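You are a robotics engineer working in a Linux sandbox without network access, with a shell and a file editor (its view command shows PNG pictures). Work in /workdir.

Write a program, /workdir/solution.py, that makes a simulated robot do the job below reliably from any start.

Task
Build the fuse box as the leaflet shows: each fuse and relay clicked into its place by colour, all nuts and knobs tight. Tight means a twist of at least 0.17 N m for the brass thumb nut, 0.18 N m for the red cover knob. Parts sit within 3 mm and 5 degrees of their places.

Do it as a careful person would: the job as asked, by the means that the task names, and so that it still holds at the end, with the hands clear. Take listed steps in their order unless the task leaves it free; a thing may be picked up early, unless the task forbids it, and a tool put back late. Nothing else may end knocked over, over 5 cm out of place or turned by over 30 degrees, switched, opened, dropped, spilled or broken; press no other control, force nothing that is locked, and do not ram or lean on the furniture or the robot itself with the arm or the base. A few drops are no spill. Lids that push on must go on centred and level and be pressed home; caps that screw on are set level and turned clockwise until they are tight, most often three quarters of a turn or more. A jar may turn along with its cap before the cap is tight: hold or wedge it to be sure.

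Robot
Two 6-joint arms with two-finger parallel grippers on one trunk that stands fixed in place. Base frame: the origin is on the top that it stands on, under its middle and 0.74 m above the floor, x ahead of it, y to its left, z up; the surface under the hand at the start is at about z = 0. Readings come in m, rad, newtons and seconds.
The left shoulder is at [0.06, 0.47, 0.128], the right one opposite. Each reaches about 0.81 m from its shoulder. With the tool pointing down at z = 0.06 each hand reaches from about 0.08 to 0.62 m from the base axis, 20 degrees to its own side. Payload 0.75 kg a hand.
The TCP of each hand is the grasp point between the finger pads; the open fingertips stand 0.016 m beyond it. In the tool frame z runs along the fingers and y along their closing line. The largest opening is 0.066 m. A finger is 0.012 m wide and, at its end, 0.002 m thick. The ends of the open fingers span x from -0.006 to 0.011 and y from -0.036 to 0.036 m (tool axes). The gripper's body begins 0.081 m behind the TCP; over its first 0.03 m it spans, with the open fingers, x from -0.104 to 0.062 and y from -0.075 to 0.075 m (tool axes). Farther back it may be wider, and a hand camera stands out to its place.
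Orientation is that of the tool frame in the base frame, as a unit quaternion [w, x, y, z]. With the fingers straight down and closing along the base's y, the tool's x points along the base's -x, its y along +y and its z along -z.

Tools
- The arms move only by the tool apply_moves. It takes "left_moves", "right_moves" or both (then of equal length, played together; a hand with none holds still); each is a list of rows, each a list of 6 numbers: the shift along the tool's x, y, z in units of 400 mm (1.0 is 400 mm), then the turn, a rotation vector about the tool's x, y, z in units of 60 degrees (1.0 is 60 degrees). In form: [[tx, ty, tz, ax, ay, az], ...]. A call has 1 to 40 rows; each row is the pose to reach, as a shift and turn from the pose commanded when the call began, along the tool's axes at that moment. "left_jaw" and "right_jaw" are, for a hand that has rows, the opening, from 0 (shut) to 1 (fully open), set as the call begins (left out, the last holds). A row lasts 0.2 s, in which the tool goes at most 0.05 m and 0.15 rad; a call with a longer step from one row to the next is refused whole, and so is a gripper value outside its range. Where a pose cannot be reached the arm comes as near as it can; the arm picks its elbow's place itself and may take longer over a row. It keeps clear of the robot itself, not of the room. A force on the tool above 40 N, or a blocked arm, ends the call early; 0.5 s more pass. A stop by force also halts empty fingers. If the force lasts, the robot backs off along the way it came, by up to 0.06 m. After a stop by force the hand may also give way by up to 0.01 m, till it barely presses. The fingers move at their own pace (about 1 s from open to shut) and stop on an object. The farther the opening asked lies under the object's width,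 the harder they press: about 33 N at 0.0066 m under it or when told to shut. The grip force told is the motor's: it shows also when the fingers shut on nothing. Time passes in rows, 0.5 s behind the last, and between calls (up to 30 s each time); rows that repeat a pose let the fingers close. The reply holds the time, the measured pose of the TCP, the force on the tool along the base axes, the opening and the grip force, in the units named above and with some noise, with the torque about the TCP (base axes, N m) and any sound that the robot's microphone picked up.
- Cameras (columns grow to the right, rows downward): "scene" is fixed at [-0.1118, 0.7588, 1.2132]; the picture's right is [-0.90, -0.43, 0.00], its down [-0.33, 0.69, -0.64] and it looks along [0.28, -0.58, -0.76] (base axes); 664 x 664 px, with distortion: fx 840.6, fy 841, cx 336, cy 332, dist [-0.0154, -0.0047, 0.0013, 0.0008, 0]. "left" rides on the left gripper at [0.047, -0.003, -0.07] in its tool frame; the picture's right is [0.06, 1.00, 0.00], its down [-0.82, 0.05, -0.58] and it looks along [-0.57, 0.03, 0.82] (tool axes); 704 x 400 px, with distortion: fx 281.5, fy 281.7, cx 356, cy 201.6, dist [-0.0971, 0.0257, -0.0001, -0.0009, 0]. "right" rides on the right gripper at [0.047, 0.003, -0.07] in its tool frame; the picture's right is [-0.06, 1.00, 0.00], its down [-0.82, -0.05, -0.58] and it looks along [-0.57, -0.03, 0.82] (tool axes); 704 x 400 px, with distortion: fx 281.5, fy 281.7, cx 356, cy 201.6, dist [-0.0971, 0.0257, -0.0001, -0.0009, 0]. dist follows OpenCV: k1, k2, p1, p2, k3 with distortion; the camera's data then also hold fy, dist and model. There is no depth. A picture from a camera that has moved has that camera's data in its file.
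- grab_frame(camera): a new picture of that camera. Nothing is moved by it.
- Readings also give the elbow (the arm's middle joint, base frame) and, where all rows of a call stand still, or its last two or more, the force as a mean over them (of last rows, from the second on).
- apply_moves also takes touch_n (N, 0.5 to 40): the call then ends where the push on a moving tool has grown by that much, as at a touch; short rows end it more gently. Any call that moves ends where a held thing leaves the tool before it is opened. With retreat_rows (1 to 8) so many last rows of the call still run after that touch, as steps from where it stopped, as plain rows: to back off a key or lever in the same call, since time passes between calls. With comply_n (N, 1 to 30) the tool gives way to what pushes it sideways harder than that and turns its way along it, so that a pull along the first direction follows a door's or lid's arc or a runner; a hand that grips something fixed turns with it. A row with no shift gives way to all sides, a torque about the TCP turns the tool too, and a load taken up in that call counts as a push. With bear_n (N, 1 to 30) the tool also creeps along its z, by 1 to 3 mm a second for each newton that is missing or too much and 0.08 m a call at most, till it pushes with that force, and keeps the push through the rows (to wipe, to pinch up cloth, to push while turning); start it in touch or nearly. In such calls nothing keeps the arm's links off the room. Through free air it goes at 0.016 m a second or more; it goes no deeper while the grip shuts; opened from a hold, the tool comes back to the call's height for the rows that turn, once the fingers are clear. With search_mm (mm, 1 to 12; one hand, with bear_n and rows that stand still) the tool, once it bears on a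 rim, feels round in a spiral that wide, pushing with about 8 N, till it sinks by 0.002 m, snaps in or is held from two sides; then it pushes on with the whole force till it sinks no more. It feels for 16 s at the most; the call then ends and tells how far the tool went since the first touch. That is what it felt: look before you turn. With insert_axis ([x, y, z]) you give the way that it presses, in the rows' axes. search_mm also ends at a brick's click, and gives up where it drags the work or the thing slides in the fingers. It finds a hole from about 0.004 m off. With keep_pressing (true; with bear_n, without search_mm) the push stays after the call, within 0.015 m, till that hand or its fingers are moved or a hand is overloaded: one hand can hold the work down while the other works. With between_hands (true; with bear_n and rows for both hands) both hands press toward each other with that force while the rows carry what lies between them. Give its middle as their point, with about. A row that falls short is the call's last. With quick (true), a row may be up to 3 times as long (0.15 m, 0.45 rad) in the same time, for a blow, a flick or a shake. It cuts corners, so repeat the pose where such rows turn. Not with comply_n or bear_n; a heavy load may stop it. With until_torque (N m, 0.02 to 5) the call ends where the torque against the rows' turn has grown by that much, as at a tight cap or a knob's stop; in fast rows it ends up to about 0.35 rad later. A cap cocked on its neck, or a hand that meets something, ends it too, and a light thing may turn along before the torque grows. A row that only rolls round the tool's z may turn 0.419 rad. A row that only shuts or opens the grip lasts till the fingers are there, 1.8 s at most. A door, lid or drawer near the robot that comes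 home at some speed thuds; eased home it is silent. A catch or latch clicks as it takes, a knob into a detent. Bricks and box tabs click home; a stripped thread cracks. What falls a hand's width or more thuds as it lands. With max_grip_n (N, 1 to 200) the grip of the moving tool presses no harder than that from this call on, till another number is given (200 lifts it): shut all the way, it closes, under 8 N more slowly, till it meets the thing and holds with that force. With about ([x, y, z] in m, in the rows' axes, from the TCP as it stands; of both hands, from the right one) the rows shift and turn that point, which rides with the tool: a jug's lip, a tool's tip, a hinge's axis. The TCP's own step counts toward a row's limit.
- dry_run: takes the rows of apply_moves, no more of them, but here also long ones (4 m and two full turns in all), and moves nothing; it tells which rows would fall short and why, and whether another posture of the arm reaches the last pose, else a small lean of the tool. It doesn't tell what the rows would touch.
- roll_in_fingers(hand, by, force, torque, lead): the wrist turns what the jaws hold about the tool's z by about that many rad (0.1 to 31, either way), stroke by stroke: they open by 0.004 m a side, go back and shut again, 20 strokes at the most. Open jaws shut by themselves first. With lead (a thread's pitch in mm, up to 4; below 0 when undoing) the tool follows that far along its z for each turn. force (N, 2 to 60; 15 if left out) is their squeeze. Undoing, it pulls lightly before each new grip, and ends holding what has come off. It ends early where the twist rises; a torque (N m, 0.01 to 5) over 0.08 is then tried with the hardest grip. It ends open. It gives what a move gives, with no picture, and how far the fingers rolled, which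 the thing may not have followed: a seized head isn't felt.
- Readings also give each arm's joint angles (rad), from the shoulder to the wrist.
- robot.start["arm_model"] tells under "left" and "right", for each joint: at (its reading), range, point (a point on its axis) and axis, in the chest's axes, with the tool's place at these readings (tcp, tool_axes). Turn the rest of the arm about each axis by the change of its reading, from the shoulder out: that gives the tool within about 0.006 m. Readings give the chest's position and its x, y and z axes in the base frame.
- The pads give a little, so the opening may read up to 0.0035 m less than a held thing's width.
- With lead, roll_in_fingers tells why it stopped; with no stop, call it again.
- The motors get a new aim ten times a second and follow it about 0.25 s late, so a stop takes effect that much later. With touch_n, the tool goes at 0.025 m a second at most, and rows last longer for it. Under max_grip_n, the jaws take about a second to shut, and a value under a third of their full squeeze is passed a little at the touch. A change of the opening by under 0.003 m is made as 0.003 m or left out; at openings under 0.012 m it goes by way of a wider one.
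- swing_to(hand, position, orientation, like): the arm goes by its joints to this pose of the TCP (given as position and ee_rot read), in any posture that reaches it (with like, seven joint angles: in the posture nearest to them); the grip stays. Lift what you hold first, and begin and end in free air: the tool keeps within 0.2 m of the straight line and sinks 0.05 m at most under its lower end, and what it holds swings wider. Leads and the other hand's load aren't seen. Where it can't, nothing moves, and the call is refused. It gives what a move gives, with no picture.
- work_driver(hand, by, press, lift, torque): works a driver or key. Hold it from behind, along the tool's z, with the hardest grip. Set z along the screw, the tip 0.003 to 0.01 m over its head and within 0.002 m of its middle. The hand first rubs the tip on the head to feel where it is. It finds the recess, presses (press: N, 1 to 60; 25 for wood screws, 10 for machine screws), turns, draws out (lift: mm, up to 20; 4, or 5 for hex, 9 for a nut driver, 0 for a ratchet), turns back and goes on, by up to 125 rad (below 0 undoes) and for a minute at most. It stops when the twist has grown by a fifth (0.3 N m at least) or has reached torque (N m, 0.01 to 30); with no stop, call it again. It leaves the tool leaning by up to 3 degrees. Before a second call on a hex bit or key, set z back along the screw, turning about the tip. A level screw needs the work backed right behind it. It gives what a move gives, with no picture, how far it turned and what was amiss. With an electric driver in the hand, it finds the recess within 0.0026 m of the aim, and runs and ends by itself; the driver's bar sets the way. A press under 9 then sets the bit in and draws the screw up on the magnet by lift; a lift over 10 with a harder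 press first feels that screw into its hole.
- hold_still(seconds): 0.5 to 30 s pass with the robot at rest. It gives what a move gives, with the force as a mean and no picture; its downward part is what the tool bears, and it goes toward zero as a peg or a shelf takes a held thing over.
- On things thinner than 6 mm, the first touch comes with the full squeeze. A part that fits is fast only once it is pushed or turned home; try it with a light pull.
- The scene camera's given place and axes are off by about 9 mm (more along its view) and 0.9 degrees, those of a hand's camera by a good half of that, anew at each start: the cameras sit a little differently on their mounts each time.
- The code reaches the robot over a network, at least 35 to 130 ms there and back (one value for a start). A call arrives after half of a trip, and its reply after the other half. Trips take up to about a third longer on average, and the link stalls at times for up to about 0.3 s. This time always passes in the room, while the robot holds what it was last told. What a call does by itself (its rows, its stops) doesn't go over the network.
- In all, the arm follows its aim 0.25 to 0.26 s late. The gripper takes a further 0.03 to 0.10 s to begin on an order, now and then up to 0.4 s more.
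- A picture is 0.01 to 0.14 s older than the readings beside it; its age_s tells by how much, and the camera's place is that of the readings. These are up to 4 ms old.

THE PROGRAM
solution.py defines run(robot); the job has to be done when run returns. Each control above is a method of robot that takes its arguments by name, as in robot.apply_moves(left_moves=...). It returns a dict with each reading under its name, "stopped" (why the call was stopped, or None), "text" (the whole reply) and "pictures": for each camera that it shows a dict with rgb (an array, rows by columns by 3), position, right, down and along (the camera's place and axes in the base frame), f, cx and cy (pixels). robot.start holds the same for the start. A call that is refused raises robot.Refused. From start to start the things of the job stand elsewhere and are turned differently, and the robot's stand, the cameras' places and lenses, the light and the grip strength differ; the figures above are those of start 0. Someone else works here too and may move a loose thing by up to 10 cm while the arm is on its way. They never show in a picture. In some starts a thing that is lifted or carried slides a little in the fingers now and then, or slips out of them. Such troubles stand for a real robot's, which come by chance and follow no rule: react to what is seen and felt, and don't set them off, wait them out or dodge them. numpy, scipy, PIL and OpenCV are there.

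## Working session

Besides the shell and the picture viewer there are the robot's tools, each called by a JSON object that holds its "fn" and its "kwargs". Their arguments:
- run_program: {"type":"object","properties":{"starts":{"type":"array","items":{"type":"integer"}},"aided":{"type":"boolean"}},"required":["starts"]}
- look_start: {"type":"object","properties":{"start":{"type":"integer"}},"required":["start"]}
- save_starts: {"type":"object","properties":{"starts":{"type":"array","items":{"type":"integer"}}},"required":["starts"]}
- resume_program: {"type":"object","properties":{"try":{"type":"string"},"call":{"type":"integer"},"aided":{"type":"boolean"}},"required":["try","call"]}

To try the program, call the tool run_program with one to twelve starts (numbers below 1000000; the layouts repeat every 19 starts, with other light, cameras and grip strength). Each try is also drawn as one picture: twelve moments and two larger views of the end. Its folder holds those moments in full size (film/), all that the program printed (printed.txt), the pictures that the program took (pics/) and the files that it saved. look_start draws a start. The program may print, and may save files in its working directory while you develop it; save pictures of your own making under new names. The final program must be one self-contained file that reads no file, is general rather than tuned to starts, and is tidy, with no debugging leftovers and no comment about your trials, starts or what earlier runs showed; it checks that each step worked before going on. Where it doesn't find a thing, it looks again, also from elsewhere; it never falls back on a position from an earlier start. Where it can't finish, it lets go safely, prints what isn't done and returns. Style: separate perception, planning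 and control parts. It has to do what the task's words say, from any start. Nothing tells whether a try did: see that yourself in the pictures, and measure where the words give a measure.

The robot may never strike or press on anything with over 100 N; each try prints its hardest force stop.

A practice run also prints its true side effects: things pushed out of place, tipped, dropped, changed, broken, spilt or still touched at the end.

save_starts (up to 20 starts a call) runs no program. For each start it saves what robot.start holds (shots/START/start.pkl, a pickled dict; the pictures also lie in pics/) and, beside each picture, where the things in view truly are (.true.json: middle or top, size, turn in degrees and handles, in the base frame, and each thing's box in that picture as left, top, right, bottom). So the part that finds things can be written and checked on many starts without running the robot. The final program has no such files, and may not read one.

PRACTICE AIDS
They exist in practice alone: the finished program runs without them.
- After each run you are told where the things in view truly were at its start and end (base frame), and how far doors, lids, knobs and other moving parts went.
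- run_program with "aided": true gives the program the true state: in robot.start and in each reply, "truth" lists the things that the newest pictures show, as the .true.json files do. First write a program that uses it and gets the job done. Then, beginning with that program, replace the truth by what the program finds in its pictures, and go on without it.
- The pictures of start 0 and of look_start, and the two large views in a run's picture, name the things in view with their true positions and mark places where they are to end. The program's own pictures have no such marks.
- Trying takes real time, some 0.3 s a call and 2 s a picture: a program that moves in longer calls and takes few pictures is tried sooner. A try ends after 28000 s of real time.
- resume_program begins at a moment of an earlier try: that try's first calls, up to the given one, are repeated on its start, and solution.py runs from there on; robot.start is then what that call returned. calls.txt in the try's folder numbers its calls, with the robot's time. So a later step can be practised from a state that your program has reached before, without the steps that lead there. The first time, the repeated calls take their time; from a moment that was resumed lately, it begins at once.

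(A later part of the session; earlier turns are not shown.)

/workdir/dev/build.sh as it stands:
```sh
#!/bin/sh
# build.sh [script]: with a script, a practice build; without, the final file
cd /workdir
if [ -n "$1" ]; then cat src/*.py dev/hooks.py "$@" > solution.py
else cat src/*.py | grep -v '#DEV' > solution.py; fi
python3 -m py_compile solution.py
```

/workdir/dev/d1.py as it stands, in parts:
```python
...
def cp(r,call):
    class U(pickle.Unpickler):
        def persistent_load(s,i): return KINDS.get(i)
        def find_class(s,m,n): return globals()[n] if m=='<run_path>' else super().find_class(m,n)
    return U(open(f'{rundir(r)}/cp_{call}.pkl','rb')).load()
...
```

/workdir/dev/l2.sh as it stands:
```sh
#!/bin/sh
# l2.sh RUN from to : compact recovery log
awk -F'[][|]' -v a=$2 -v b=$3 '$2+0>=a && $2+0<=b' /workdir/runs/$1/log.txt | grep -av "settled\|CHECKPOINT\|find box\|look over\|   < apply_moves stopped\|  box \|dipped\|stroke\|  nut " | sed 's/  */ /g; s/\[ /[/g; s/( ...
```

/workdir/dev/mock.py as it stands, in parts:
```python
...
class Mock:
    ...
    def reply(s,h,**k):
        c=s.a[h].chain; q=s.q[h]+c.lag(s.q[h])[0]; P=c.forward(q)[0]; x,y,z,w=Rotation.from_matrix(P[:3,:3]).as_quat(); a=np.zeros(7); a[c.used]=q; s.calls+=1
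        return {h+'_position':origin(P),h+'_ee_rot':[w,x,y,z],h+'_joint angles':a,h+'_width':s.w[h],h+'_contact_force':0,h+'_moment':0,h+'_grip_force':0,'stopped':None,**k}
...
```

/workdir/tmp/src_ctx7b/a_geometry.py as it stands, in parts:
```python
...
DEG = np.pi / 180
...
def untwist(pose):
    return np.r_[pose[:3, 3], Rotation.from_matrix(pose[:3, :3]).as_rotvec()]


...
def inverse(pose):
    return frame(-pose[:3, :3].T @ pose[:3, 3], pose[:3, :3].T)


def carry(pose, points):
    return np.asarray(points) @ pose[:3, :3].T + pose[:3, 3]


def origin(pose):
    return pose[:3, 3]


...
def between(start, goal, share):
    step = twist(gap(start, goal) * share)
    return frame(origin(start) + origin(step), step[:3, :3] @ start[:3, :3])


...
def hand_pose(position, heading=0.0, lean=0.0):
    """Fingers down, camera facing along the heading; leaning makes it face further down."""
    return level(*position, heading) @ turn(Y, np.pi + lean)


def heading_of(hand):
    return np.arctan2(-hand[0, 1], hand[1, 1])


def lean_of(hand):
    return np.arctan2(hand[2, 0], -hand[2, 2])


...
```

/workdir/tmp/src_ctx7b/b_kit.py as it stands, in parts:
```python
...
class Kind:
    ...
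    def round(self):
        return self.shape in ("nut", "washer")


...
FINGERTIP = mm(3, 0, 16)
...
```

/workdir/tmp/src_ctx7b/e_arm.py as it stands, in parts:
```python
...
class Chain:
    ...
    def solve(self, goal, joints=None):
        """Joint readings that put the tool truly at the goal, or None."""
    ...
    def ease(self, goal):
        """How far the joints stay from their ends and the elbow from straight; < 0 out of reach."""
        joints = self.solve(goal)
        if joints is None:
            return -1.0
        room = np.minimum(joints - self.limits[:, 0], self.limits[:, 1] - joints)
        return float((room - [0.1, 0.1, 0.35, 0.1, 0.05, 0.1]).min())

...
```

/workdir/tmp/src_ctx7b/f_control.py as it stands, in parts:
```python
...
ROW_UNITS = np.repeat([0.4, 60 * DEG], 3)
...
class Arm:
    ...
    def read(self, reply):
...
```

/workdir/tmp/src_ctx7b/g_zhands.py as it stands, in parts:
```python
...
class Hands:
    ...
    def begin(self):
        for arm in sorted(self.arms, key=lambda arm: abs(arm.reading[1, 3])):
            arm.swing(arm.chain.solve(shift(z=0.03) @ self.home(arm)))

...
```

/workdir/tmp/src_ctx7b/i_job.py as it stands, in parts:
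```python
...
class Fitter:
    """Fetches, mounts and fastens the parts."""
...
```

```bash
cd /workdir; dev/l2.sh 018_start78 67 146 150; echo ....; dev/l2.sh 018_start78 225 290 150; echo ....;  dev/l2.sh 018_start78 400 470 150
```

```text
[67|p27|199s] SABOTAGE [228 -250 74 0.3 0.1 96]
[67|p27|199s] SETBACK part 9 (white relay) let fall on purpose
[78|p31|222s] discovered white relay [197 -256 14] [0.01 1. 0. ] 209 0.68 97
[78|p31|222s] discovered white relay [195 -311 27] [0.11 -0.99 0.06] 84 0.3 5
[84|p34|255s] discovered white relay [196 -256 13 ] [0. 1. -0.] 221 0.67 100
[89|p36|291s] locate white relay [208 -255 12 82 -4.7 -73] [-1.52 -2.12 -1.01] 98 0.69
[89|p36|291s] RIGHTING [0.06 0.99 0.14] right 13 -40 0.027
[89|p36|291s] room -7.4
[94|p36|311s] SETBACK part 9 (white relay) the fingers had no room round it
[105|p40|334s] discovered white relay [203 -253 13] [0. 1. -0.] 209 0.64 85
[105|p40|334s] discovered white relay [196 -338 26] [1. -0. -0.] 97 0.36 13
[105|p40|334s] discovered white relay [239 -108 46] [0.67 0.69 0.29] 61 0.46 7
[111|p43|365s] discovered white relay [203 -253 13] [-0. 1. -0.01] 221 0.68 102
[116|p45|398s] locate white relay [214 -252 11 81 -3.6 -73] [-1.54 -2.14 -2.37] 107 0.75
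[116|p45|398s] RIGHTING [0.04 0.99 0.15] right -166 0 0.027
[116|p45|398s] room -5.5
[118|p45|402s] SETBACK part 9 (white relay) stopped in row 5 (right hand): the force on the tool passed its limit at 50 N 
[128|p48|431s] locate white relay [214 -253 10 81 -5.6 -73] [-0.1 -0.35 -0.63] 108 0.76
[128|p48|431s] RIGHTING [0.07 0.99 0.15] right 13 -30 0.027
[128|p48|431s] room -8.6
[129|p48|439s] SETBACK part 9 (white relay) stopped in row 32 (right hand): the force on the tool passed its limit at 48 N 
[139|p51|467s] locate white relay [214 -252 10 80 -2.2 -75] [0.01 0.52 -0.02] 94 0.72
[139|p51|467s] RIGHTING [0.03 0.99 0.16] right 13 -30 0.027
[139|p51|467s] room -7.8
[140|p51|474s] SETBACK part 9 (white relay) stopped in row 30 (right hand): the force on the tool passed its limit at 40 N 
[145|p52|482s] FAILED part 9 (white relay) gave up on part 9 (white relay)
....
[228|p79|680s] locate green fuse [17 -318 1.1 -2.7 90 -52] [0.8 0.74 -1.62] 92 0.75
[228|p79|680s] RIGHTING [-1. -0.03 -0.02] right -51 -10 0.039
[228|p79|680s] room 8.7
[241|p79|705s] grasp green fuse tips [-38 -64 118] w 0.0 22
[242|p79|707s] SETBACK part 12 (green fuse) the fingers missed the green fuse
[252|p83|728s] discovered green fuse [24 -326 3.23] [-1. 0. -0.] 168 0.9 137
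[252|p83|728s] discovered green fuse [28 -327 14] [-0. 1. -0.] 56 0.29 5
[259|p86|746s] discovered green fuse [23 -326 1.73] [-1. -0.02 -0.06] 180 0.86 110
[264|p88|762s] locate green fuse [16 -318 2.4 -4.6 90 -53] [0.5 0.15 0.04] 93 0.77
[264|p88|762s] RIGHTING [-1. -0.05 -0.01] right -51 -10 0.039
[264|p88|762s] room 8.8
[273|p88|791s] SETBACK part 12 (green fuse) stopped in row 17 (right hand): the force on the tool passed its limit at 46 N 
[286|p93|802s] locate green fuse [16 -318 2.4 -4.6 90 -53] [0. 0. 0.] 0 0.0
[286|p93|802s] SETBACK part 12 (green fuse) the green fuse is not where it was
....
[400|p131|950s] SABOTAGE [182 -262 97 0.6 0.5 94]
[400|p131|950s] SETBACK part 13 (orange fuse) let fall on purpose
[411|p135|972s] discovered orange fuse [123 -299 3.71] [-1. -0.01 -0. ] 168 0.82 114
[417|p138|997s] discovered orange fuse [123 -299 3.71] [-1. 0. -0.01] 168 0.82 113
[421|p140|1016s] locate orange fuse [126 -310 2.2 -2. 86 107 ] [0.24 -0.29 -1.58] 93 0.78
[421|p140|1016s] RIGHTING [-1. -0.02 0.06] right -72 -30 0.039
[421|p140|1016s] room 4.4
[426|p140|1024s] grasp orange fuse tips [-2.54 0.87 1. ] w 0.0281 27
[429|p140|1031s] SETBACK part 13 (orange fuse) stopped in row 7 (right hand): the force on the tool passed its limit at 52 N 
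[435|p141|1046s] laid orange fuse [177 -414 74 0.2 -20 -35] lean 44 [-0.3, 0.2, 1.8]
[444|p144|1065s] discovered orange fuse [142 -380 11 ] [0. 0. -1.] 156 0.88 122
[444|p144|1065s] discovered orange fuse [211 -474 30] [-0. 1. 0.] 41 0.36 5
[444|p144|1065s] discovered orange fuse [220 -474 32] [-1. -0.05 -0.01] 47 0.31 4
[450|p147|1086s] discovered orange fuse [142 -380 10 ] [0. 0. -1.] 188 0.89 150
[454|p149|1109s] locate orange fuse [141 -380 21 -133 -116 161] [-0.87 0.04 -0.53] 102 0.84
[454|p149|1109s] RIGHTING [0.03 -0.04 -1. ] right 64 30 0.039
[454|p149|1109s] room -6.4
[466|p149|1142s] SETBACK part 13 (orange fuse) the fingers had no room round it
```

```bash
cd /workdir; cat dev/hooks.py; cat dev/vv.py; cat dev/d1.py; sed -n 1,200p dev/lib.py
```

```text
import sys, pickle, time, os, traceback
np.set_printoptions(precision=2, suppress=True, linewidth=200)
DEV = dict(log=None, calls=0, pics=0, views=[], moves=[], time=0)
def P6(p): return np.r_[origin(p)*1000, np.degrees(untwist(inverse(levelled(p))@p)[3:5]), np.degrees(yaw_of(p))].round(1)
def note(*a):
    if DEV['log'] is None: DEV['log'] = open('log.txt', 'w', buffering=1)
    print(f"[{DEV['calls']}|p{DEV['pics']}|{DEV['time']:.0f}s]", *a, file=DEV['log'])
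def keep(arm, view):
    view.index = DEV['pics']
    with open('views.pkl', 'ab') as f: pickle.dump(dict(index=DEV['pics'], side=arm.side, joints=view.joints, opening=view.opening, hand=view.hand, pose=view.pose, mount=arm.mount, call=DEV['calls']), f)
def moved(arm, path, sense, goal, push):
    with open('moves.pkl', 'ab') as f: pickle.dump(dict(side=arm.side, start=path[0], goal=path[-1], sense=sense, got=arm.joints, miss=gap(goal, arm.pose), push=push, call=DEV['calls'], J=arm.chain.forward(path[-1])[1], n=len(path)), f)
def nudged(arm, before, change):
    with open('nudges.pkl', 'ab') as f: pickle.dump(dict(side=arm.side, before=before, change=change, got=arm.joints, call=DEV['calls'], lag=arm.chain.lag(before), off=False, opening=arm.opening, J=arm.slopes(FINGERTIP)), f)
KNOWN = ('left', 'right', 'taken', 'chest', 'text', 'time', 'stopped', 'truth', 'pictures', 'stops so far', 'arm_model')
class Spy:
    def __init__(s, robot): s._r = robot; s.start = robot.start; s.Refused = robot.Refused; s.truth = robot.start.get('truth')
    def __getattr__(s, name):
        def call(**kw):
            try: r = getattr(s._r, name)(**kw)
            except s.Refused as e: note('REFUSED', name, e); raise
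            DEV['calls'] += 1; DEV['time'] = r.get('time', DEV['time'])
            if r.get('pictures'): DEV['pics'] += 1
            if r.get('truth') and r.get('pictures'):
                s.truth = r['truth']
                with open('truth.pkl', 'ab') as f: pickle.dump((DEV['calls'], DEV['pics'], s.truth), f)
            extra = {k: v for k, v in r.items() if not k.startswith(KNOWN)}
            if extra or r.get('stopped'): note('   <', name, r.get('stopped'), extra)
            return r
        return call
def _register():
    import types
    m = types.ModuleType(Bench.__module__); m.__dict__.update(globals()); sys.modules[Bench.__module__] = m
    return {k.name: k for k in [*FUSES.values(), *RELAYS.values(), MAIN_FUSE, WASHER, NUT, KNOB, COVER]}
def checkpoint(job, name):
    _register()
    class P(pickle.Pickler):
        def persistent_id(s, o): return o.name if isinstance(o, Kind) else 'robot' if isinstance(o, Spy) else 'Refused' if o is getattr(job, 'troubles', (0, 0))[1] and o != 0 else None
    with open(f"cp_{DEV['calls']}.pkl", 'wb') as f: P(f).dump(job)
    note('CHECKPOINT', DEV['calls'], name)
def restore(robot, data, call):
    import io, base64
    kinds = _register(); DEV['calls'] = call
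    class U(pickle.Unpickler):
        def persistent_load(s, i): return robot.Refused if i == 'Refused' else kinds.get(i, robot)
    return U(io.BytesIO(base64.b64decode(data))).load()
from lib import *
# vv.py cols scale crop run:idx,idx ...
cols,sc,cr=int(sys.argv[1]),float(sys.argv[2]),int(sys.argv[3]); ims=[]
for a in sys.argv[4:]:
  r,ix=a.split(':')
  for v in views_of(r,[int(i) for i in ix.split(',')]):
    im=v.raw[::-1,::-1,::-1][:,cr:704-cr].copy(); im=cv2.resize(im,None,fx=sc,fy=sc,interpolation=cv2.INTER_CUBIC if sc>1 else cv2.INTER_AREA)
    cv2.putText(im,f'{r[-3:]} p{v.index}',(4,14),0,0.5,(0,255,255),1); ims.append(im)
sheet(ims,cols)
exec(open('/workdir/dev/lib.py').read())
import io,re,types,os
note=lambda *a:None
KINDS={k.name:k for k in [*FUSES.values(), *RELAYS.values(), MAIN_FUSE, WASHER, NUT, KNOB, COVER]}
def cp(r,call):
    class U(pickle.Unpickler):
        def persistent_load(s,i): return KINDS.get(i)
        def find_class(s,m,n): return globals()[n] if m=='<run_path>' else super().find_class(m,n)
    return U(open(f'{rundir(r)}/cp_{call}.pkl','rb')).load()
def cps(r,name=''): return [(int(re.match(r'\[(\d+)\|p(\d+)',l).group(1)),int(re.match(r'\[(\d+)\|p(\d+)',l).group(2))) for l in open(rundir(r)+'/log.txt') if 'CHECKPOINT' in l and name in l]
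import glob,pickle,json,sys,time
for _f in sorted(glob.glob('/workdir/src/*.py')): exec(compile(open(_f).read(),_f,'exec'))
np.set_printoptions(precision=2,suppress=True,linewidth=170)
def qpose(l,h):
    q=l[h+'_ee_rot']; return frame(l[h+'_position'],Rotation.from_quat([q[1],q[2],q[3],q[0]]).as_matrix())
def start_of(s): return pickle.load(open(f'/workdir/shots/{s}/start.pkl','rb'))
def truth(s): return json.load(open(f'/workdir/shots/{s%19}/pics/000_scene.true.json'))['things']
def P6(p): return np.r_[origin(p)*1000,np.degrees(untwist(inverse(levelled(p))@p)[3:5]),np.degrees(yaw_of(p))]
def draw(view,items,scale=2,crop=None):
    im=(255*(view.rgb[:,:,::-1]/255)**0.7*(0.6+0.4*view.clear[...,None])).astype(np.uint8)
    im=cv2.resize(im,None,fx=scale,fy=scale,interpolation=cv2.INTER_CUBIC); allp=[]
    for k,(model,pose) in enumerate(items):
        for e in model(origin(inverse(pose)@view.pose)):
            for p in view.project(pose,e.points):
                p=(p+0.5)*scale-0.5; allp.append(p); cv2.circle(im,(int(p[0]*4),int(p[1]*4)),4,[(0,255,0),(255,0,255),(0,255,255)][k%3],-1,cv2.LINE_AA,2)
    if crop:
        c=np.mean(allp,0); im=cv2.getRectSubPix(im,crop,(float(np.clip(c[0],0,im.shape[1])),float(np.clip(c[1],0,im.shape[0]))))
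    return im[::-1,::-1].copy()
def sheet(ims,cols,name='/workdir/tmp/a.png'):
    ims=list(ims)
    while len(ims)%cols: ims.append(np.zeros_like(ims[0]))
    cv2.imwrite(name,np.vstack([np.hstack(ims[k:k+cols]) for k in range(0,len(ims),cols)]))
def records(f):
    out=[]
    with open(f,'rb') as h:
        while True:
            try: out.append(pickle.load(h))
            except EOFError: return out
def rundir(r):
    return r if '/' in r else sorted(glob.glob(f'/workdir/runs/*{r}'))[-1]
def load_view(r,rec):
    f=sorted(g for g in glob.glob(rundir(r)+'/pics/*.png') if '/000_' not in g and 'scene' not in g)
    f=sorted(f,key=lambda g:int(g.split('/')[-1].split('_')[0]))[rec['index']-1+(1 if rec.get('resumed') else 0)]
    p=json.load(open(f[:-4]+'.json')); p['rgb']=cv2.imread(f)[:,:,::-1]
    v=View(p); v.raw=p['rgb']; v.__dict__.update(rec); hide_fingers(v); return v
def views_of(r,idx=None):
    R=records(rundir(r)+'/views.pkl')
    n=len([g for g in glob.glob(rundir(r)+'/pics/*.png') if '/000_' not in g and 'scene' not in g])
    for x in R: x['resumed']=n>len(R)
    return [load_view(r,R[i-1]) for i in (idx if idx is not None else range(1,len(R)+1))]
def cal_views(r,idx):
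    Ld,Rd,Lm,Rm,B=pickle.load(open(rundir(r)+'/cal.pkl','rb')); vs=views_of(r,idx)
    for v in vs:
        ch=Chain.__new__(Chain); ch.__dict__=Ld if v.side=='left' else Rd
        v.hand=ch.truly(v.joints)[0]; v.pose=v.hand@(Lm if v.side=='left' else Rm); hide_fingers(v)
    return vs,B
def ortho(v,pose,w,h,cell,grid=0.01):
    xs=np.arange(-w/2,w/2,cell); ys=np.arange(h/2,-h/2,-cell)
    P=np.stack(np.meshgrid(xs,ys,[0.]),-1)[:,:,0]
    im=cv2.remap(np.ascontiguousarray(v.raw[:,:,::-1]),v.project(pose,P).astype(np.float32),None,cv2.INTER_CUBIC)
    im=(255*(im/255.)**0.75).astype(np.uint8)
    for gx in np.arange(-50,50)*grid:
        for gy in np.arange(-50,50)*grid:
            cv2.circle(im,(int(round((gx+w/2)/cell)),int(round((h/2-gy)/cell))),3 if abs(gx)+abs(gy)<1e-9 else 1,(0,255,0),-1)
    return im
def scatter(sets,title='',size=(340,280),lim=None):
    im=np.full((size[1],size[0],3),255,np.uint8); A=np.vstack([np.c_[x,y] for x,y in sets]); lo,hi=(A.min(0),A.max(0)) if lim is None else map(np.array,lim)
    f=lambda x,y:(int(15+(x-lo[0])/(hi[0]-lo[0]+1e-9)*(size[0]-30)),int(size[1]-15-(y-lo[1])/(hi[1]-lo[1]+1e-9)*(size[1]-45)))
    cv2.line(im,f(lo[0],0),f(hi[0],0),(180,)*3); cv2.line(im,f(0,lo[1]),f(0,hi[1]),(180,)*3); cv2.rectangle(im,f(*lo),f(*hi),(0,0,0))
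    for k,(x,y) in enumerate(sets):
        for a,b in zip(x,y): cv2.circle(im,f(a,b),2,[(255,0,0),(0,0,255),(0,160,0),(0,0,0)][k%4],-1)
    cv2.putText(im,f'{title} x{lo[0]:.1f}..{hi[0]:.1f} y{lo[1]:.1f}..{hi[1]:.1f}',(3,15),0,.42,(0,0,0)); return im

def drawfit(v,m,pose,scale=3,crop=(340,280),label=''):
    P=Profiles([v],m,pose,2); o,s=P.peaks(); px=np.vstack([v.project(pose,e.points) for e in m(origin(inverse(pose)@v.pose)) if len(e.points)])[P.shown]
    im=cv2.resize(np.ascontiguousarray(v.raw[:,:,::-1]),None,fx=scale,fy=scale,interpolation=cv2.INTER_CUBIC); px=(px+.5)*scale-.5
    for p,a,b,n in zip(px,o,s,P.noises): cv2.circle(im,(int(p[0]*4),int(p[1]*4)),6,(255,0,255) if b<.5 else (0,255,0) if abs(a)<.5+.6*n else (255,255,0),-1,cv2.LINE_AA,2)
    c=(px.min(0)+px.max(0))/2; im=cv2.getRectSubPix(im,crop,(float(c[0]),float(c[1])))[::-1,::-1].copy(); cv2.putText(im,label,(3,14),0,.5,(0,255,255)); return im
```

```bash
cd /workdir; dev/l2.sh 018_start79 67 105 150; echo ....; dev/l2.sh 018_start79 131 478 140 | grep -v "discovered"; 
```

```text
[67|p27|198s] SABOTAGE [314 -203 76 -0.1 -0.1 81 ]
[67|p27|198s] SETBACK part 9 (white relay) let fall on purpose
[78|p31|220s] discovered white relay [267 -335 25] [-0.08 -0.01 1. ] 63 0.46 11
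[78|p31|220s] discovered white relay [393 -152 43] [0.51 0.36 -0.78] 82 0.33 7
[97|p40|324s] discovered white relay [416 -348 11] [-1. 0.01 -0.03] 240 0.87 183
[103|p43|354s] discovered white relay [415 -348 10] [-1. -0.01 0. ] 240 0.85 172
[103|p43|354s] SETBACK part 9 (white relay) the white relay is out of reach
....
[131|p48|420s] SABOTAGE [267 -185 94 0.1 -0.3 81]
[131|p48|420s] SETBACK part 12 (green fuse) let fall on purpose
[152|p57|476s] locate green fuse [297 -182 37 1.4 -96 7.6] [-0.08 0.09 -0.5 ] 103 0.86
[152|p57|476s] RIGHTING [0.99 0.01 -0.12] right 9 -40 0.039
[152|p57|476s] room 1.3
[160|p57|489s] grasp green fuse tips [-0.38 -0.4 2.04] w 0.0278 32
[163|p57|500s] laid green fuse [211 -580 11 0.5 -11 -90 ] lean 46 [-1.9, 0.3, 4.3]
[182|p65|552s] locate green fuse [211 -616 3.1 0.6 -85 -89] [0.09 -0.43 -1.86] 103 0.86
[182|p65|552s] RIGHTING [1. 0.01 0.08] right -90 0 0.039
[182|p65|552s] room 15
[186|p65|559s] grasp green fuse tips [0.61 -0.4 0.64] w 0.0278 33
[191|p66|569s] SETBACK part 12 (green fuse) stopped in row 3 (right hand): the force on the tool passed its limit at 40 N 
[199|p68|587s] laid green fuse [151 -129 4.6 0. -90 0.1] lean -4 [1.0, 3.6, 0.0]
[219|p76|636s] locate green fuse [150 -129 4.8 -0.5 91 179] [0.17 0.39 -0.02] 92 0.77
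[219|p76|636s] RIGHTING [-1. -0.01 -0.03] right 180 40 0.039
[219|p76|636s] room 15
[223|p76|642s] grasp green fuse tips [-0.22 -0.15 1.24] w 0.0278 33
[226|p76|653s] laid green fuse [211 -580 11 -0.4 11 90 ] lean -40 [-1.3, -2.1, -1.1]
[242|p82|701s] STEP part 12 (green fuse) right 0.0 180
[247|p84|728s] locate green fuse [210 -580 11 0.9 10 89] [-0.16 0.8 -0.47] 116 0.97
[247|p84|728s] room 6.7
[251|p84|735s] grasp green fuse tips [0.66 0.25 -0.45] w 0.0282 32
[254|p85|743s] hold [-0.1 0.1 0. -0.2 -0. 0.2] 47 0.8
[259|p85|751s] in [0. 0.4 5.8 0.1 0.2 0. ] [1.6, 3.0, 9.4]
[260|p85|754s] press 23 [0.3, 0.4, 21] [-0.31 -0.07 3.49]
[261|p85|756s] < apply_moves None {'heard': 'snap'}
[261|p85|756s] press 29 [1.3, 2.8, 23] [-0.02 0.02 -0.72]
[265|p85|761s] DONE part 12 (green fuse)
[265|p85|761s] STEP part 13 (orange fuse) right 0.0 180
[267|p86|765s] locate orange fuse [224 -407 16 -0. -0.1 -89] [0.9 -2.35 0.01] 51 0.88
[267|p86|765s] room 13
[271|p86|772s] grasp orange fuse tips [-0.08 -0.27 -0.11] w 0.0278 33
[275|p86|780s] SABOTAGE [241 -311 74 1.1 0.1 87]
[275|p86|780s] SETBACK part 13 (orange fuse) let fall on purpose
[297|p95|849s] locate orange fuse [116 -302 3.9 0.4 -88 -86] [-0.06 0.25 -0.61] 92 0.77
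[297|p95|849s] RIGHTING [1. 0. 0.04] right 94 40 0.039
[297|p95|849s] room 48
[301|p95|856s] grasp orange fuse tips [0.03 0.73 1.24] w 0.0278 33
[304|p95|862s] SETBACK part 13 (orange fuse) stopped in row 5 (right hand): the force on the tool passed its limit at 55 N 
[310|p96|876s] laid orange fuse [211 -580 11 -0.4 11 89] lean -36 [-1.2, 0.1, -0.5]
[331|p104|951s] locate orange fuse [211 -614 4.7 -0.4 90 89] [0.22 -0.32 -0.33] 96 0.77
[331|p104|951s] RIGHTING [-1. -0. -0.01] right 90 0 0.039
[331|p104|951s] room 11
[335|p104|958s] grasp orange fuse tips [0.88 0.89 1.06] w 0.0278 32
[340|p105|973s] laid orange fuse [128 -130 4.5 0.1 90 0.1] lean -1 [0.5, 0.1, 0.5]
[359|p113|1025s] locate orange fuse [128 -130 5. -0.4 90 -0.3] [-0.16 -0.14 0.18] 98 0.82
[359|p113|1025s] RIGHTING [-1. -0. -0.01] right 0 30 0.039
[359|p113|1025s] room 17
[363|p113|1032s] grasp orange fuse tips [-0.24 -0.21 1.61] w 0.0278 32
[366|p113|1043s] laid orange fuse [210 -581 11 -0.3 11 89] lean -49 [1.1, -4.1, -0.5]
[386|p121|1111s] locate orange fuse [210 -601 3.8 -0. -86 -89] [-0.11 -0.37 -1.22] 92 0.77
[386|p121|1111s] RIGHTING [1. -0. 0.06] right -90 10 0.039
[386|p121|1111s] room 3.1
[390|p121|1118s] grasp orange fuse tips [0.55 0.89 1.09] w 0.0278 32
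[394|p122|1125s] SETBACK part 13 (orange fuse) stopped in row 8 (right hand): the force on the tool passed its limit at 64 N 
[402|p124|1144s] laid orange fuse [150 -129 5.1 0.5 -89 -0.1] lean 7 [0.0, 0.5, 0.6]
[422|p132|1201s] locate orange fuse [149 -128 4.6 0.8 88 -179] [-0.13 0.38 -0.32] 88 0.74
[422|p132|1201s] RIGHTING [-1. 0.01 0.02] right 180 40 0.039
[422|p132|1201s] room 14
[428|p132|1210s] grasp orange fuse tips [0.41 -0. 1.3 ] w 0.0278 32
[431|p132|1217s] laid orange fuse [179 -414 73 0.4 42 126] lean -38 [4.3, 2.3, -0.5]
[451|p140|1270s] locate orange fuse [143 -387 4.3 3.1 89 31] [0.11 0.07 0.27] 100 0.84
[451|p140|1270s] RIGHTING [-1. 0.04 0.01] right 30 30 0.039
[451|p140|1270s] room 0.5
[460|p140|1285s] SETBACK part 13 (orange fuse) stopped in row 1 (right hand): the force on the tool passed its limit at 40 N 
[468|p143|1298s] locate orange fuse [143 -387 3.7 1.8 87 30] [0.15 0.21 -0.61] 106 0.89
[468|p143|1298s] RIGHTING [-1. 0.02 0.05] right 30 30 0.039
[468|p143|1298s] room 0.6
[474|p143|1309s] SETBACK part 13 (orange fuse) stopped in row 3 (right hand): the force on the tool passed its limit at 41 N 
[478|p144|1315s] FAILED part 13 (orange fuse) gave up on part 13 (orange fuse)
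```

```bash
cd /workdir; dev/l2.sh 018_start88 550 692 140 | grep -v discovered; echo ...; dev/l2.sh 018_start84 556 660 140 | grep -v discovered; cd dev; python3 vv.py 3 0.9 130 018_start78:44,45,79,140,149,88
```

```text
[550|p129|1432s] SABOTAGE [186 -141 91 0.3 0.2 92]
[550|p129|1432s] SETBACK part 10 (red fuse) let fall on purpose
[572|p138|1511s] locate red fuse [252 -259 4.8 -2.9 91 67] [0.02 -0.32 0.3 ] 76 0.64
[572|p138|1511s] RIGHTING [-1. -0.03 -0.02] right 69 30 0.039
[572|p138|1511s] room 3.6
[581|p138|1525s] grasp red fuse tips [1.32 -0.38 2.73] w 0.0277 33
[584|p138|1534s] laid red fuse [203 -527 12 -0.1 10 88] lean -49 [-0.1, -3.6, 6.0]
[605|p146|1600s] locate red fuse [221 -436 33 13 82 -94] [-0.45 1.45 -0.9 ] 95 0.82
[605|p146|1600s] RIGHTING [-0.98 0.16 0.11] right -102 -20 0.039
[605|p146|1600s] room 2.7
[607|p146|1606s] SETBACK part 10 (red fuse) stopped in row 14 (right hand): the force on the tool passed its limit at 44 N 
[615|p149|1623s] locate red fuse [219 -437 34 12 82 -92 ] [-1.86 -1.32 0.79] 37 0.31
[615|p149|1623s] SETBACK part 10 (red fuse) the red fuse is not where it was
[636|p158|1698s] locate red fuse [200 -549 4. -4.1 88 84] [-0.83 -0.07 -1.71] 105 0.86
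[636|p158|1698s] RIGHTING [-1. -0.05 0.03] right -93 20 0.039
[636|p158|1698s] room 2.0
[648|p158|1724s] grasp red fuse tips [33 16 44] w 0.0 26
[649|p158|1726s] SETBACK part 10 (red fuse) the fingers missed the red fuse
[677|p169|1804s] locate red fuse [219 -441 38 -8.4 -178 93] [-0.2 -0.6 0.03] 108 0.87
[677|p169|1804s] RIGHTING [0.02 -0. -1. ] right 88 -20 0.039
[677|p169|1804s] room 3.0
[688|p169|1820s] SETBACK part 10 (red fuse) stopped in row 5 (right hand): the force on the tool passed its limit at 40 N 
[692|p170|1828s] FAILED part 10 (red fuse) gave up on part 10 (red fuse)
...
[556|p132|1452s] SABOTAGE [249 -142 69 0.9 0.6 99]
[556|p132|1452s] SETBACK part 11 (yellow fuse) let fall on purpose
[578|p141|1520s] locate yellow fuse [115 -199 4.5 -2.6 89 -17] [-0.67 -0.45 -0.98] 93 0.78
[578|p141|1520s] RIGHTING [-1. -0.03 0.01] right 164 -40 0.039
[578|p141|1520s] room 22
[582|p141|1528s] grasp yellow fuse tips [1.12 1.97 2.09] w 0.0278 32
[586|p141|1543s] laid yellow fuse [210 -580 10 -0.1 -10 -90] lean 37 [1.6, -6.9, 1.3]
[606|p149|1610s] locate yellow fuse [210 -614 4.6 2.2 90 92 ] [0.13 -0.31 -0. ] 103 0.83
[606|p149|1610s] RIGHTING [-1. 0.02 0. ] right 91 0 0.039
[606|p149|1610s] room 10
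[612|p149|1620s] grasp yellow fuse tips [0.92 0.84 0.69] w 0.0278 32
[616|p149|1638s] laid yellow fuse [406 -380 3.8 -0.3 89 -120] lean -1 [3.0, -0.4, 3.3]
[636|p157|1700s] locate yellow fuse [406 -381 3.5 2.1 89 -120] [0.44 0.11 -0.18] 101 0.85
[636|p157|1700s] RIGHTING [-1. 0.02 0.01] right -122 40 0.039
[636|p157|1700s] room 3.1
[638|p157|1710s] SETBACK part 11 (yellow fuse) stopped in row 4 (right hand): the force on the tool passed its limit at 41 N 
[646|p160|1730s] locate yellow fuse [407 -381 3.3 2.8 89 -118] [0.26 0.13 -0.23] 93 0.78
[646|p160|1730s] RIGHTING [-1. 0.03 0. ] right 59 -40 0.039
[646|p160|1730s] room 11
[652|p160|1750s] grasp yellow fuse tips [-0.38 0.78 1.13] w 0.0278 33
[655|p160|1762s] laid yellow fuse [210 -581 11 -0. -10 -90] lean 39 [1.6, -7.3, 3.3]
```

View /workdir/tmp/a.png

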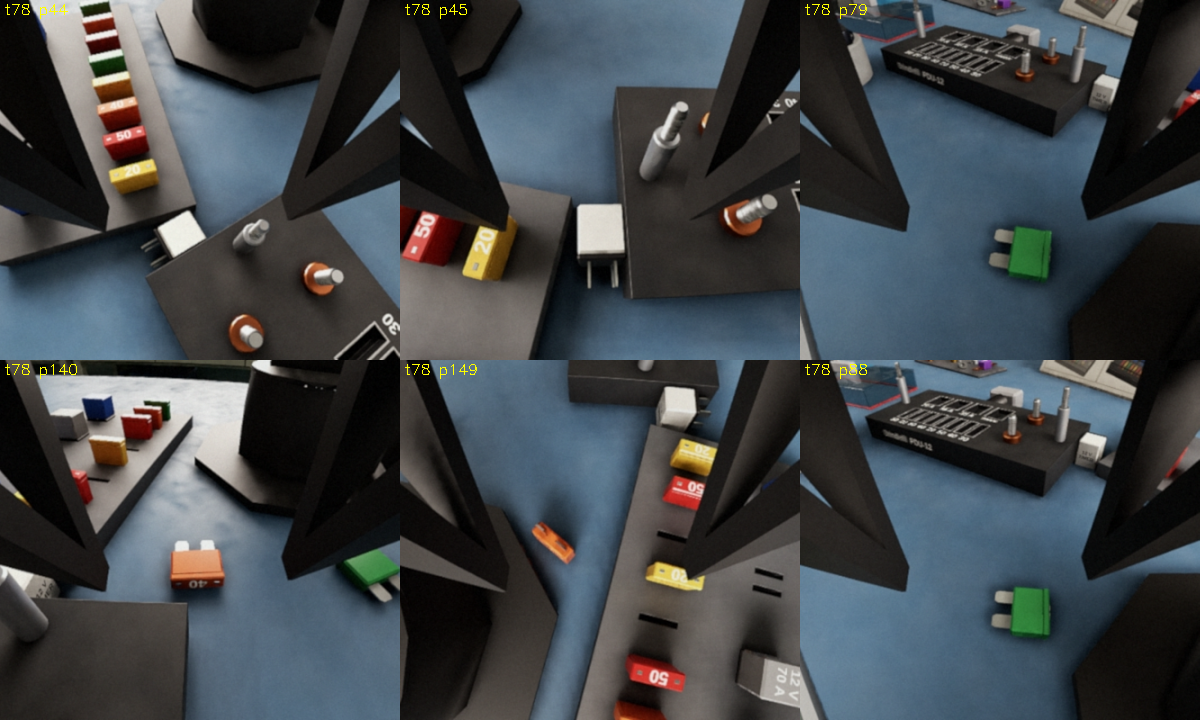

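```bash
cd /workdir/dev; cat > /tmp/q.py <<'E'
exec(open('/workdir/dev/d1.py').read())
for r,cs in (('018_start78',(118,129,140,242,273,429)),('018_start79',(191,304,394,460,474)),('018_start84',(638,)),('018_start88',(607,649,688))):
  for c in cs:
    F=cp(r,c); a=F.hands.right
    print(r[-2:],c,a.joints,'tips',carry(a.pose,FINGERTIP)*1000,'head',round(heading_of(a.pose)/DEG),'lean',round(lean_of(a.pose)/DEG),a.reply['right_contact_force'])
print(a.chain.limits.T, a.chain.pivots, a.chain.axes, a.chain.rest, origin(a.chain.tool))
print(cp('018_start78',242).hands.right.reply['text'][:600])
E
python3 /tmp/q.py; sed -n 230,236p ../runs/018_start78/calls.txt | cut -c1-400; cat ../src/a_geometry.py | sed -n 1,175p
```

```text
78 118 [ 1.04 -0.13  2.37 -0.06  0.86 -2.35] tips [ 201.21 -252.1    30.24] head -167 lean 2 [0.1, -2.5, 5.7]
78 129 [ 1.45 -0.33  2.54 -0.7   0.88  1.57] tips [ 194.14 -256.75   67.01] head 13 lean -31 [-0.7, -2.8, 4.3]
78 140 [ 1.42 -0.34  2.56 -0.69  0.84  1.57] tips [ 194.85 -258.6    62.48] head 12 lean -30 [0.5, -0.7, -3.1]
78 242 [ 1.07 -0.53  2.65  0.45  1.7   1.54] tips [ -10.64 -395.54  116.52] head -25 lean 29 [2.0, 3.2, -0.3]
78 273 [ 1.74  0.57  2.05  0.45  2.17 -0.38] tips [ -42.12 -321.83  122.81] head 72 lean 100 [3.2, 1.3, 6.6]
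78 429 [ 1.57  0.22  2.21 -0.21  1.4   2.91] tips [ 101.84 -288.63   19.07] head -74 lean -43 [-0.9, 5.2, 0.8]
79 191 [-0.61 -0.32  2.69 -0.21  0.62 -0.11] tips [ 208.83 -606.66    3.7 ] head -19 lean -7 [-0.6, -2.5, 5.0]
79 304 [ 1.44  0.3   2.21 -0.21  1.41 -0.07] tips [ 120.95 -305.68    4.59] head 95 lean 45 [-0.2, 4.7, 1.9]
79 394 [-1.05  0.28  1.95 -0.    1.08  0.47] tips [ 228.95 -761.64    3.35] head -85 lean 9 [4.0, -7.6, 2.5]
79 460 [-0.27  0.02  2.6   0.59  1.38 -1.16] tips [ 176.21 -376.9    45.64] head 31 lean -2 [1.5, 0.1, 3.5]
79 474 [0.55 0.24 2.27 0.11 1.53 0.05] tips [ 159.5  -372.97   32.02] head 24 lean 52 [3.5, 1.5, 5.2]
84 638 [-0.15  0.09  2.4   1.21  0.68  0.96] tips [ 408.23 -391.03   24.26] head -123 lean 41 [-0.7, 1.4, 5.5]
88 607 [ 0.18 -0.29  2.55 -0.43  1.09 -2.44] tips [ 231.54 -515.99   42.59] head 158 lean 0 [-0.1, -2.5, 5.9]
88 649 [-0.59  0.01  2.33  0.24  1.36  3.06] tips [ 234.96 -516.58   45.86] head 134 lean -34 [-0.9, 1.1, 0.8]
88 688 [ 0.79  0.01  2.52 -0.6   1.23 -0.49] tips [ 225.63 -461.35   29.01] head 88 lean 43 [0.4, 0.1, 4.0]
[[-3.05 -1.82  0.03 -3.05 -1.83 -3.05]
 [ 3.05  1.22  3.11  3.05  2.2   3.05]] [[ 0.06 -0.47  0.08]
 [ 0.06 -0.47  0.13]
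 [ 0.05 -0.47  0.43]
 [ 0.23 -0.38  0.47]
 [ 0.31 -0.33  0.48]
 [ 0.31 -0.33  0.38]] [[ 0.    0.    1.  ]
 [-0.48  0.88  0.  ]
 [-0.48  0.88  0.  ]
 [ 0.87  0.47  0.16]
 [-0.48  0.88 -0.  ]
 [-0.01 -0.01 -1.  ]] [ 0.5  -0.22  1.62 -0.    1.74  0.5 ] [ 0.31 -0.33  0.28]
time: 707.0
left_position: [0.3663, 0.4379, 0.2066]
left_ee_rot: [-0.184, -0.005, 0.982, -0.041]
left_contact_force: [0.0, -0.6, -1.2]
left_mean force: [-0.01, 0.09, -0.03]
left_moment: [0.01, -0.01, 0.03]
left_width: 0.0659
left_grip_force: 0.0
left_joint angles: [0.042, 0.07, 0.0, 1.606, 0.101, 1.834, 0.059]
left_elbow: [0.1401, 0.4672, 0.4231]
right_position: [0.0055, -0.3921, 0.1215]
right_ee_rot: [-0.294, 0.259, 0.884, -0.254]
right_contact_force: [2.0, 3.2, -0.3]
right_mean force: [2.7, 3.42, -0.24]
right_moment: [-0.04, -0.07, 0.04]
right_width: 0.039
right_grip_force: 0.0
right_joint a
230 689.5 s apply_moves
231 690.3 s apply_moves
232 692.6 s apply_moves
233 694.4 s apply_moves
234 697.2 s apply_moves
235 698.8 s apply_moves
236 699.7 s apply_moves
"""Builds the fuse box: main fuse, washers, nuts, relays, blade fuses, cover and knobs.

The file has these parts: geometry, the kit's dimensions, perception, the arm's model,
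control, planning and the job. Poses are 4 x 4 matrices; lengths are in metres.
"""
from contextlib import suppress
from copy import copy
from dataclasses import dataclass, field, replace
from functools import partial
from itertools import combinations, product
from typing import Callable

import cv2
import numpy as np
from scipy.ndimage import gaussian_filter1d, maximum_filter1d
from scipy.optimize import least_squares, linear_sum_assignment
from scipy.spatial.transform import Rotation

# ======================================================================================
# Geometry
# ======================================================================================

MM = 0.001
DEG = np.pi / 180
X, Y, Z = np.eye(3)


def frame(position=(0, 0, 0), axes=None):
    pose = np.eye(4)
    pose[:3, 3] = position
    if axes is not None:
        pose[:3, :3] = axes
    return pose


def twist(vector):
    """The pose with this shift and rotation vector."""
    return frame(vector[:3], cv2.Rodrigues(np.array(vector[3:], float))[0])


def untwist(pose):
    return np.r_[pose[:3, 3], Rotation.from_matrix(pose[:3, :3]).as_rotvec()]


def shift(x=0.0, y=0.0, z=0.0):
    return frame((x, y, z))


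def turn(axis, angle):
    return twist(np.r_[0, 0, 0, axis * angle])


def level(x, y, z=0.0, yaw=0.0):
    return shift(x, y, z) @ turn(Z, yaw)


def inverse(pose):
    return frame(-pose[:3, :3].T @ pose[:3, 3], pose[:3, :3].T)


def carry(pose, points):
    return np.asarray(points) @ pose[:3, :3].T + pose[:3, 3]


def origin(pose):
    return pose[:3, 3]


def yaw_of(pose):
    return np.arctan2(pose[1, 0] - pose[0, 1], pose[0, 0] + pose[1, 1])


def tilt_of(pose):
    return np.arccos(min(1.0, abs(pose[2, 2])))


def is_upright(pose, within):
    return pose[2, 2] > np.cos(within)


def levelled(pose, z=None):
    return level(pose[0, 3], pose[1, 3], pose[2, 3] if z is None else z, yaw_of(pose))


def gap(start, goal):
    """Shift and rotation vector from one pose to another, along the base's axes."""
    rotation = Rotation.from_matrix(goal[:3, :3] @ start[:3, :3].T)
    return np.r_[origin(goal) - origin(start), rotation.as_rotvec()]


def between(start, goal, share):
    step = twist(gap(start, goal) * share)
    return frame(origin(start) + origin(step), step[:3, :3] @ start[:3, :3])


def apart(first, second):
    """Distance of two poses as seen from above."""
    return float(np.hypot(*(origin(first) - origin(second))[:2]))


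def unit(vectors):
    return vectors / (np.linalg.norm(vectors, axis=-1, keepdims=True) + 1e-12)


def wrapped(angle, period=2 * np.pi):
    return (angle + period / 2) % period - period / 2


def hand_pose(position, heading=0.0, lean=0.0):
    """Fingers down, camera facing along the heading; leaning makes it face further down."""
    return level(*position, heading) @ turn(Y, np.pi + lean)


def heading_of(hand):
    return np.arctan2(-hand[0, 1], hand[1, 1])


def lean_of(hand):
    return np.arctan2(hand[2, 0], -hand[2, 2])


def alike(pose, yaw):
    """Of a thing's two poses half a turn apart, the one that is nearer to this yaw."""
    return pose @ turn(Z, np.pi * (abs(wrapped(yaw_of(pose) - yaw)) > np.pi / 2))


def spokes(count):
    angles = np.arange(count) * 2 * np.pi / count
    return np.column_stack([np.cos(angles), np.sin(angles), np.zeros(count)])


@dataclass
class Solid:
    """A box or a cylinder that stands on its frame."""
    pose: np.ndarray
    size: np.ndarray
    round: bool = False

    def moved(self, pose):
        return Solid(pose @ self.pose, self.size, self.round)

    def from_middle(self, points):
        return carry(inverse(self.pose), points) - self.size * Z / 2

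    def distance(self, points):
        local = abs(self.from_middle(points))
        if self.round:
            local[:, 0], local[:, 1] = np.hypot(local[:, 0], local[:, 1]), 0
        beyond = local - self.size / 2
        return np.linalg.norm(np.maximum(beyond, 0), axis=1) + np.minimum(beyond.max(1), 0)

    def hides(self, points, eye):
        start = self.from_middle(points)
        way = self.from_middle(eye) - start + 1e-9
        enter, leave = np.sort([(side * self.size / 2 - start) / way for side in (-1, 1)], 0)
        return np.maximum(enter.max(1), 0.01) < np.minimum(leave.min(1), 1)

    def points(self):
        if self.round:
            local = np.vstack([spokes(12) * self.size / 2 + Z * z for z in (0, self.size[2])])
        else:
            steps = [np.linspace(-side / 2, side / 2, int(side / 0.015) + 2) for side in self.size]
            local = np.array(list(product(*steps))) + self.size * Z / 2
        return carry(self.pose, local)


def clearance(points, solids):
    return min(float(solid.distance(points).min()) for solid in solids)
```

```bash
cd /workdir
cat > exp/dry.py <<'E'
def run(robot):
    F = Fitter(robot); F.hands.begin(); arm = F.hands.right; rng = np.random.default_rng(int(np.asarray(robot.start['pictures']['scene']['rgb']).sum()) % 100000); out = []
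    sh = arm.chain.shoulder
    while len(out) < 260:
        b = rng.uniform(-1, 1.2); h = b + rng.uniform(-2.7, 2.7); l = rng.uniform(-50, 50) * DEG; z = rng.uniform(.02, .2)
        d = np.array([np.cos(b), np.sin(b), 0])
        far = hand_pose(sh * [1, 1, 0] + .31 * d + z * Z, h, l)
        line = [hand_pose(sh * [1, 1, 0] + r * d + z * Z, h, l) for r in np.linspace(.30, .06, 33)]
        j = arm.chain.solve(far)
        if j is None or j[4] < .3 or arm.chain.ease(far) < 0: continue
        way = [arm.chain.between(arm.commanded, far, s) for s in np.linspace(0, 1, 8)[1:]] + line
        rows = (np.array([untwist(inverse(arm.commanded) @ p) for p in way]) / ROW_UNITS).tolist()
        try: r = robot.dry_run(right_moves=rows)
        except robot.Refused as e: r = {'text': 'REF ' + str(e)}
        out.append((b, h, l, z, way, {k: v for k, v in r.items() if k not in ('truth', 'pictures')}))
    pickle.dump((out, arm.chain.__dict__), open('dry.pkl', 'wb'))
    print(str(out[0][5])[:700])
E
dev/build.sh exp/dry.py
```

```text
(no output)
```

{"fn": "run_program", "kwargs": {"starts": [78,79], "aided": true}}

```text
start 78: the program ran to its end; ended at 20 s after 262 calls; force stops 0; side effects: none; picture: runs/019_start78/film.png
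truly, at the start (base frame, m): fuse box body middle [0.182, -0.123, 0.039], turned -77.0 degrees; main fuse middle [0.384, 0.112, 0.014], turned -80.0 degrees; flat washer middle [0.356, 0.153, 0.012], turned -78.0 degrees; flat washer middle [0.404, 0.184, 0.007], turned -92.0 degrees; clear cover middle [0.127, 0.221, 0.026], turned -73.0 degrees; red blade fuse middle [0.225, -0.442, 0.022], turned -90.0 degrees; yellow blade fuse middle [0.225, -0.302, 0.022], turned -90.0 degrees; green blade fuse middle [0.225, -0.498, 0.022], turned -90.0 degrees; orange blade fuse middle [0.225, -0.358, 0.022], turned -90.0 degrees; yellow blade fuse middle [0.225, -0.386, 0.022], turned -90.0 degrees; red blade fuse middle [0.225, -0.33, 0.022], turned -90.0 degrees; orange blade fuse middle [0.225, -0.47, 0.022], turned -90.0 degrees; green blade fuse middle [0.225, -0.414, 0.022], turned -90.0 degrees; grey power relay middle [0.295, -0.429, 0.024], turned -90.0 degrees; blue power relay middle [0.295, -0.313, 0.024], turned -90.0 degrees; blue power relay middle [0.295, -0.487, 0.024], turned -90.0 degrees
truly, at the end (base frame, m): fuse box body middle [0.182, -0.123, 0.039], turned -77.0 degrees; main fuse middle [0.384, 0.112, 0.014], turned -80.0 degrees; flat washer middle [0.356, 0.153, 0.012], turned -78.0 degrees; flat washer middle [0.404, 0.184, 0.007], turned -92.0 degrees; clear cover middle [0.127, 0.221, 0.026], turned -73.0 degrees; red blade fuse middle [0.225, -0.442, 0.022], turned -90.0 degrees; yellow blade fuse middle [0.225, -0.302, 0.022], turned -90.0 degrees; green blade fuse middle [0.225, -0.498, 0.022], turned -90.0 degrees; orange blade fuse middle [0.225, -0.358, 0.022], turned -90.0 degrees; yellow blade fuse middle [0.225, -0.386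, 0.022], turned -90.0 degrees; red blade fuse middle [0.225, -0.33, 0.022], turned -90.0 degrees; orange blade fuse middle [0.225, -0.47, 0.022], turned -90.0 degrees; green blade fuse middle [0.225, -0.414, 0.022], turned -90.0 degrees; grey power relay middle [0.295, -0.429, 0.024], turned -90.0 degrees; blue power relay middle [0.295, -0.313, 0.024], turned -90.0 degrees; blue power relay middle [0.295, -0.487, 0.024], turned -90.0 degrees
{'stopped': None, 'text': "right hand would fall short: row 31, 32, 33, 34, 35, 36, 37, 38, 39, 40 (row 31: the arm would meet the robot's body; short by 0.008 m and 0.0 rad; no clear posture reaches the last pose from here)", 'right hand would fall short': "row 31, 32, 33, 34, 35, 36, 37, 38, 39, 40 (row 31: the arm would meet the robot's body; short by 0.008 m and 0.0 rad; no clear posture reaches the last pose from here)"}

start 79: the program ran to its end; ended at 18 s after 262 calls; force stops 0; side effects: none; picture: runs/019_start79/film.png
truly, at the start (base frame, m): fuse box body middle [0.33, -0.132, 0.039], turned -101.0 degrees; main fuse middle [0.385, 0.059, 0.014], turned -92.0 degrees; flat washer middle [0.358, 0.095, 0.007], turned -89.0 degrees; flat washer middle [0.397, 0.096, 0.007], turned -87.0 degrees; clear cover middle [0.197, 0.176, 0.026], turned -85.0 degrees; red blade fuse middle [0.225, -0.492, 0.022], turned -90.0 degrees; yellow blade fuse middle [0.225, -0.352, 0.022], turned -90.0 degrees; green blade fuse middle [0.225, -0.548, 0.022], turned -90.0 degrees; orange blade fuse middle [0.225, -0.408, 0.022], turned -90.0 degrees; yellow blade fuse middle [0.225, -0.436, 0.022], turned -90.0 degrees; red blade fuse middle [0.225, -0.38, 0.022], turned -90.0 degrees; orange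 blade fuse middle [0.225, -0.52, 0.022], turned -90.0 degrees; green blade fuse middle [0.225, -0.464, 0.022], turned -90.0 degrees; grey power relay middle [0.295, -0.479, 0.024], turned -90.0 degrees; blue power relay middle [0.295, -0.363, 0.024], turned -90.0 degrees; blue power relay middle [0.295, -0.537, 0.024], turned -90.0 degrees
truly, at the end (base frame, m): fuse box body middle [0.33, -0.132, 0.039], turned -101.0 degrees; main fuse middle [0.385, 0.059, 0.014], turned -92.0 degrees; flat washer middle [0.358, 0.095, 0.007], turned -89.0 degrees; flat washer middle [0.397, 0.096, 0.007], turned -87.0 degrees; clear cover middle [0.197, 0.176, 0.026], turned -85.0 degrees; red blade fuse middle [0.225, -0.492, 0.022], turned -90.0 degrees; yellow blade fuse middle [0.225, -0.352, 0.022], turned -90.0 degrees; green blade fuse middle [0.225, -0.548, 0.022], turned -90.0 degrees; orange blade fuse middle [0.225, -0.408, 0.022], turned -90.0 degrees; yellow blade fuse middle [0.225, -0.436, 0.022], turned -90.0 degrees; red blade fuse middle [0.225, -0.38, 0.022], turned -90.0 degrees; orange blade fuse middle [0.225, -0.52, 0.022], turned -90.0 degrees; green blade fuse middle [0.225, -0.464, 0.022], turned -90.0 degrees; grey power relay middle [0.295, -0.479, 0.024], turned -90.0 degrees; blue power relay middle [0.295, -0.363, 0.024], turned -90.0 degrees; blue power relay middle [0.295, -0.537, 0.024], turned -90.0 degrees
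{'stopped': None, 'text': 'every row is in reach', 'every row is in reach': ''}
```

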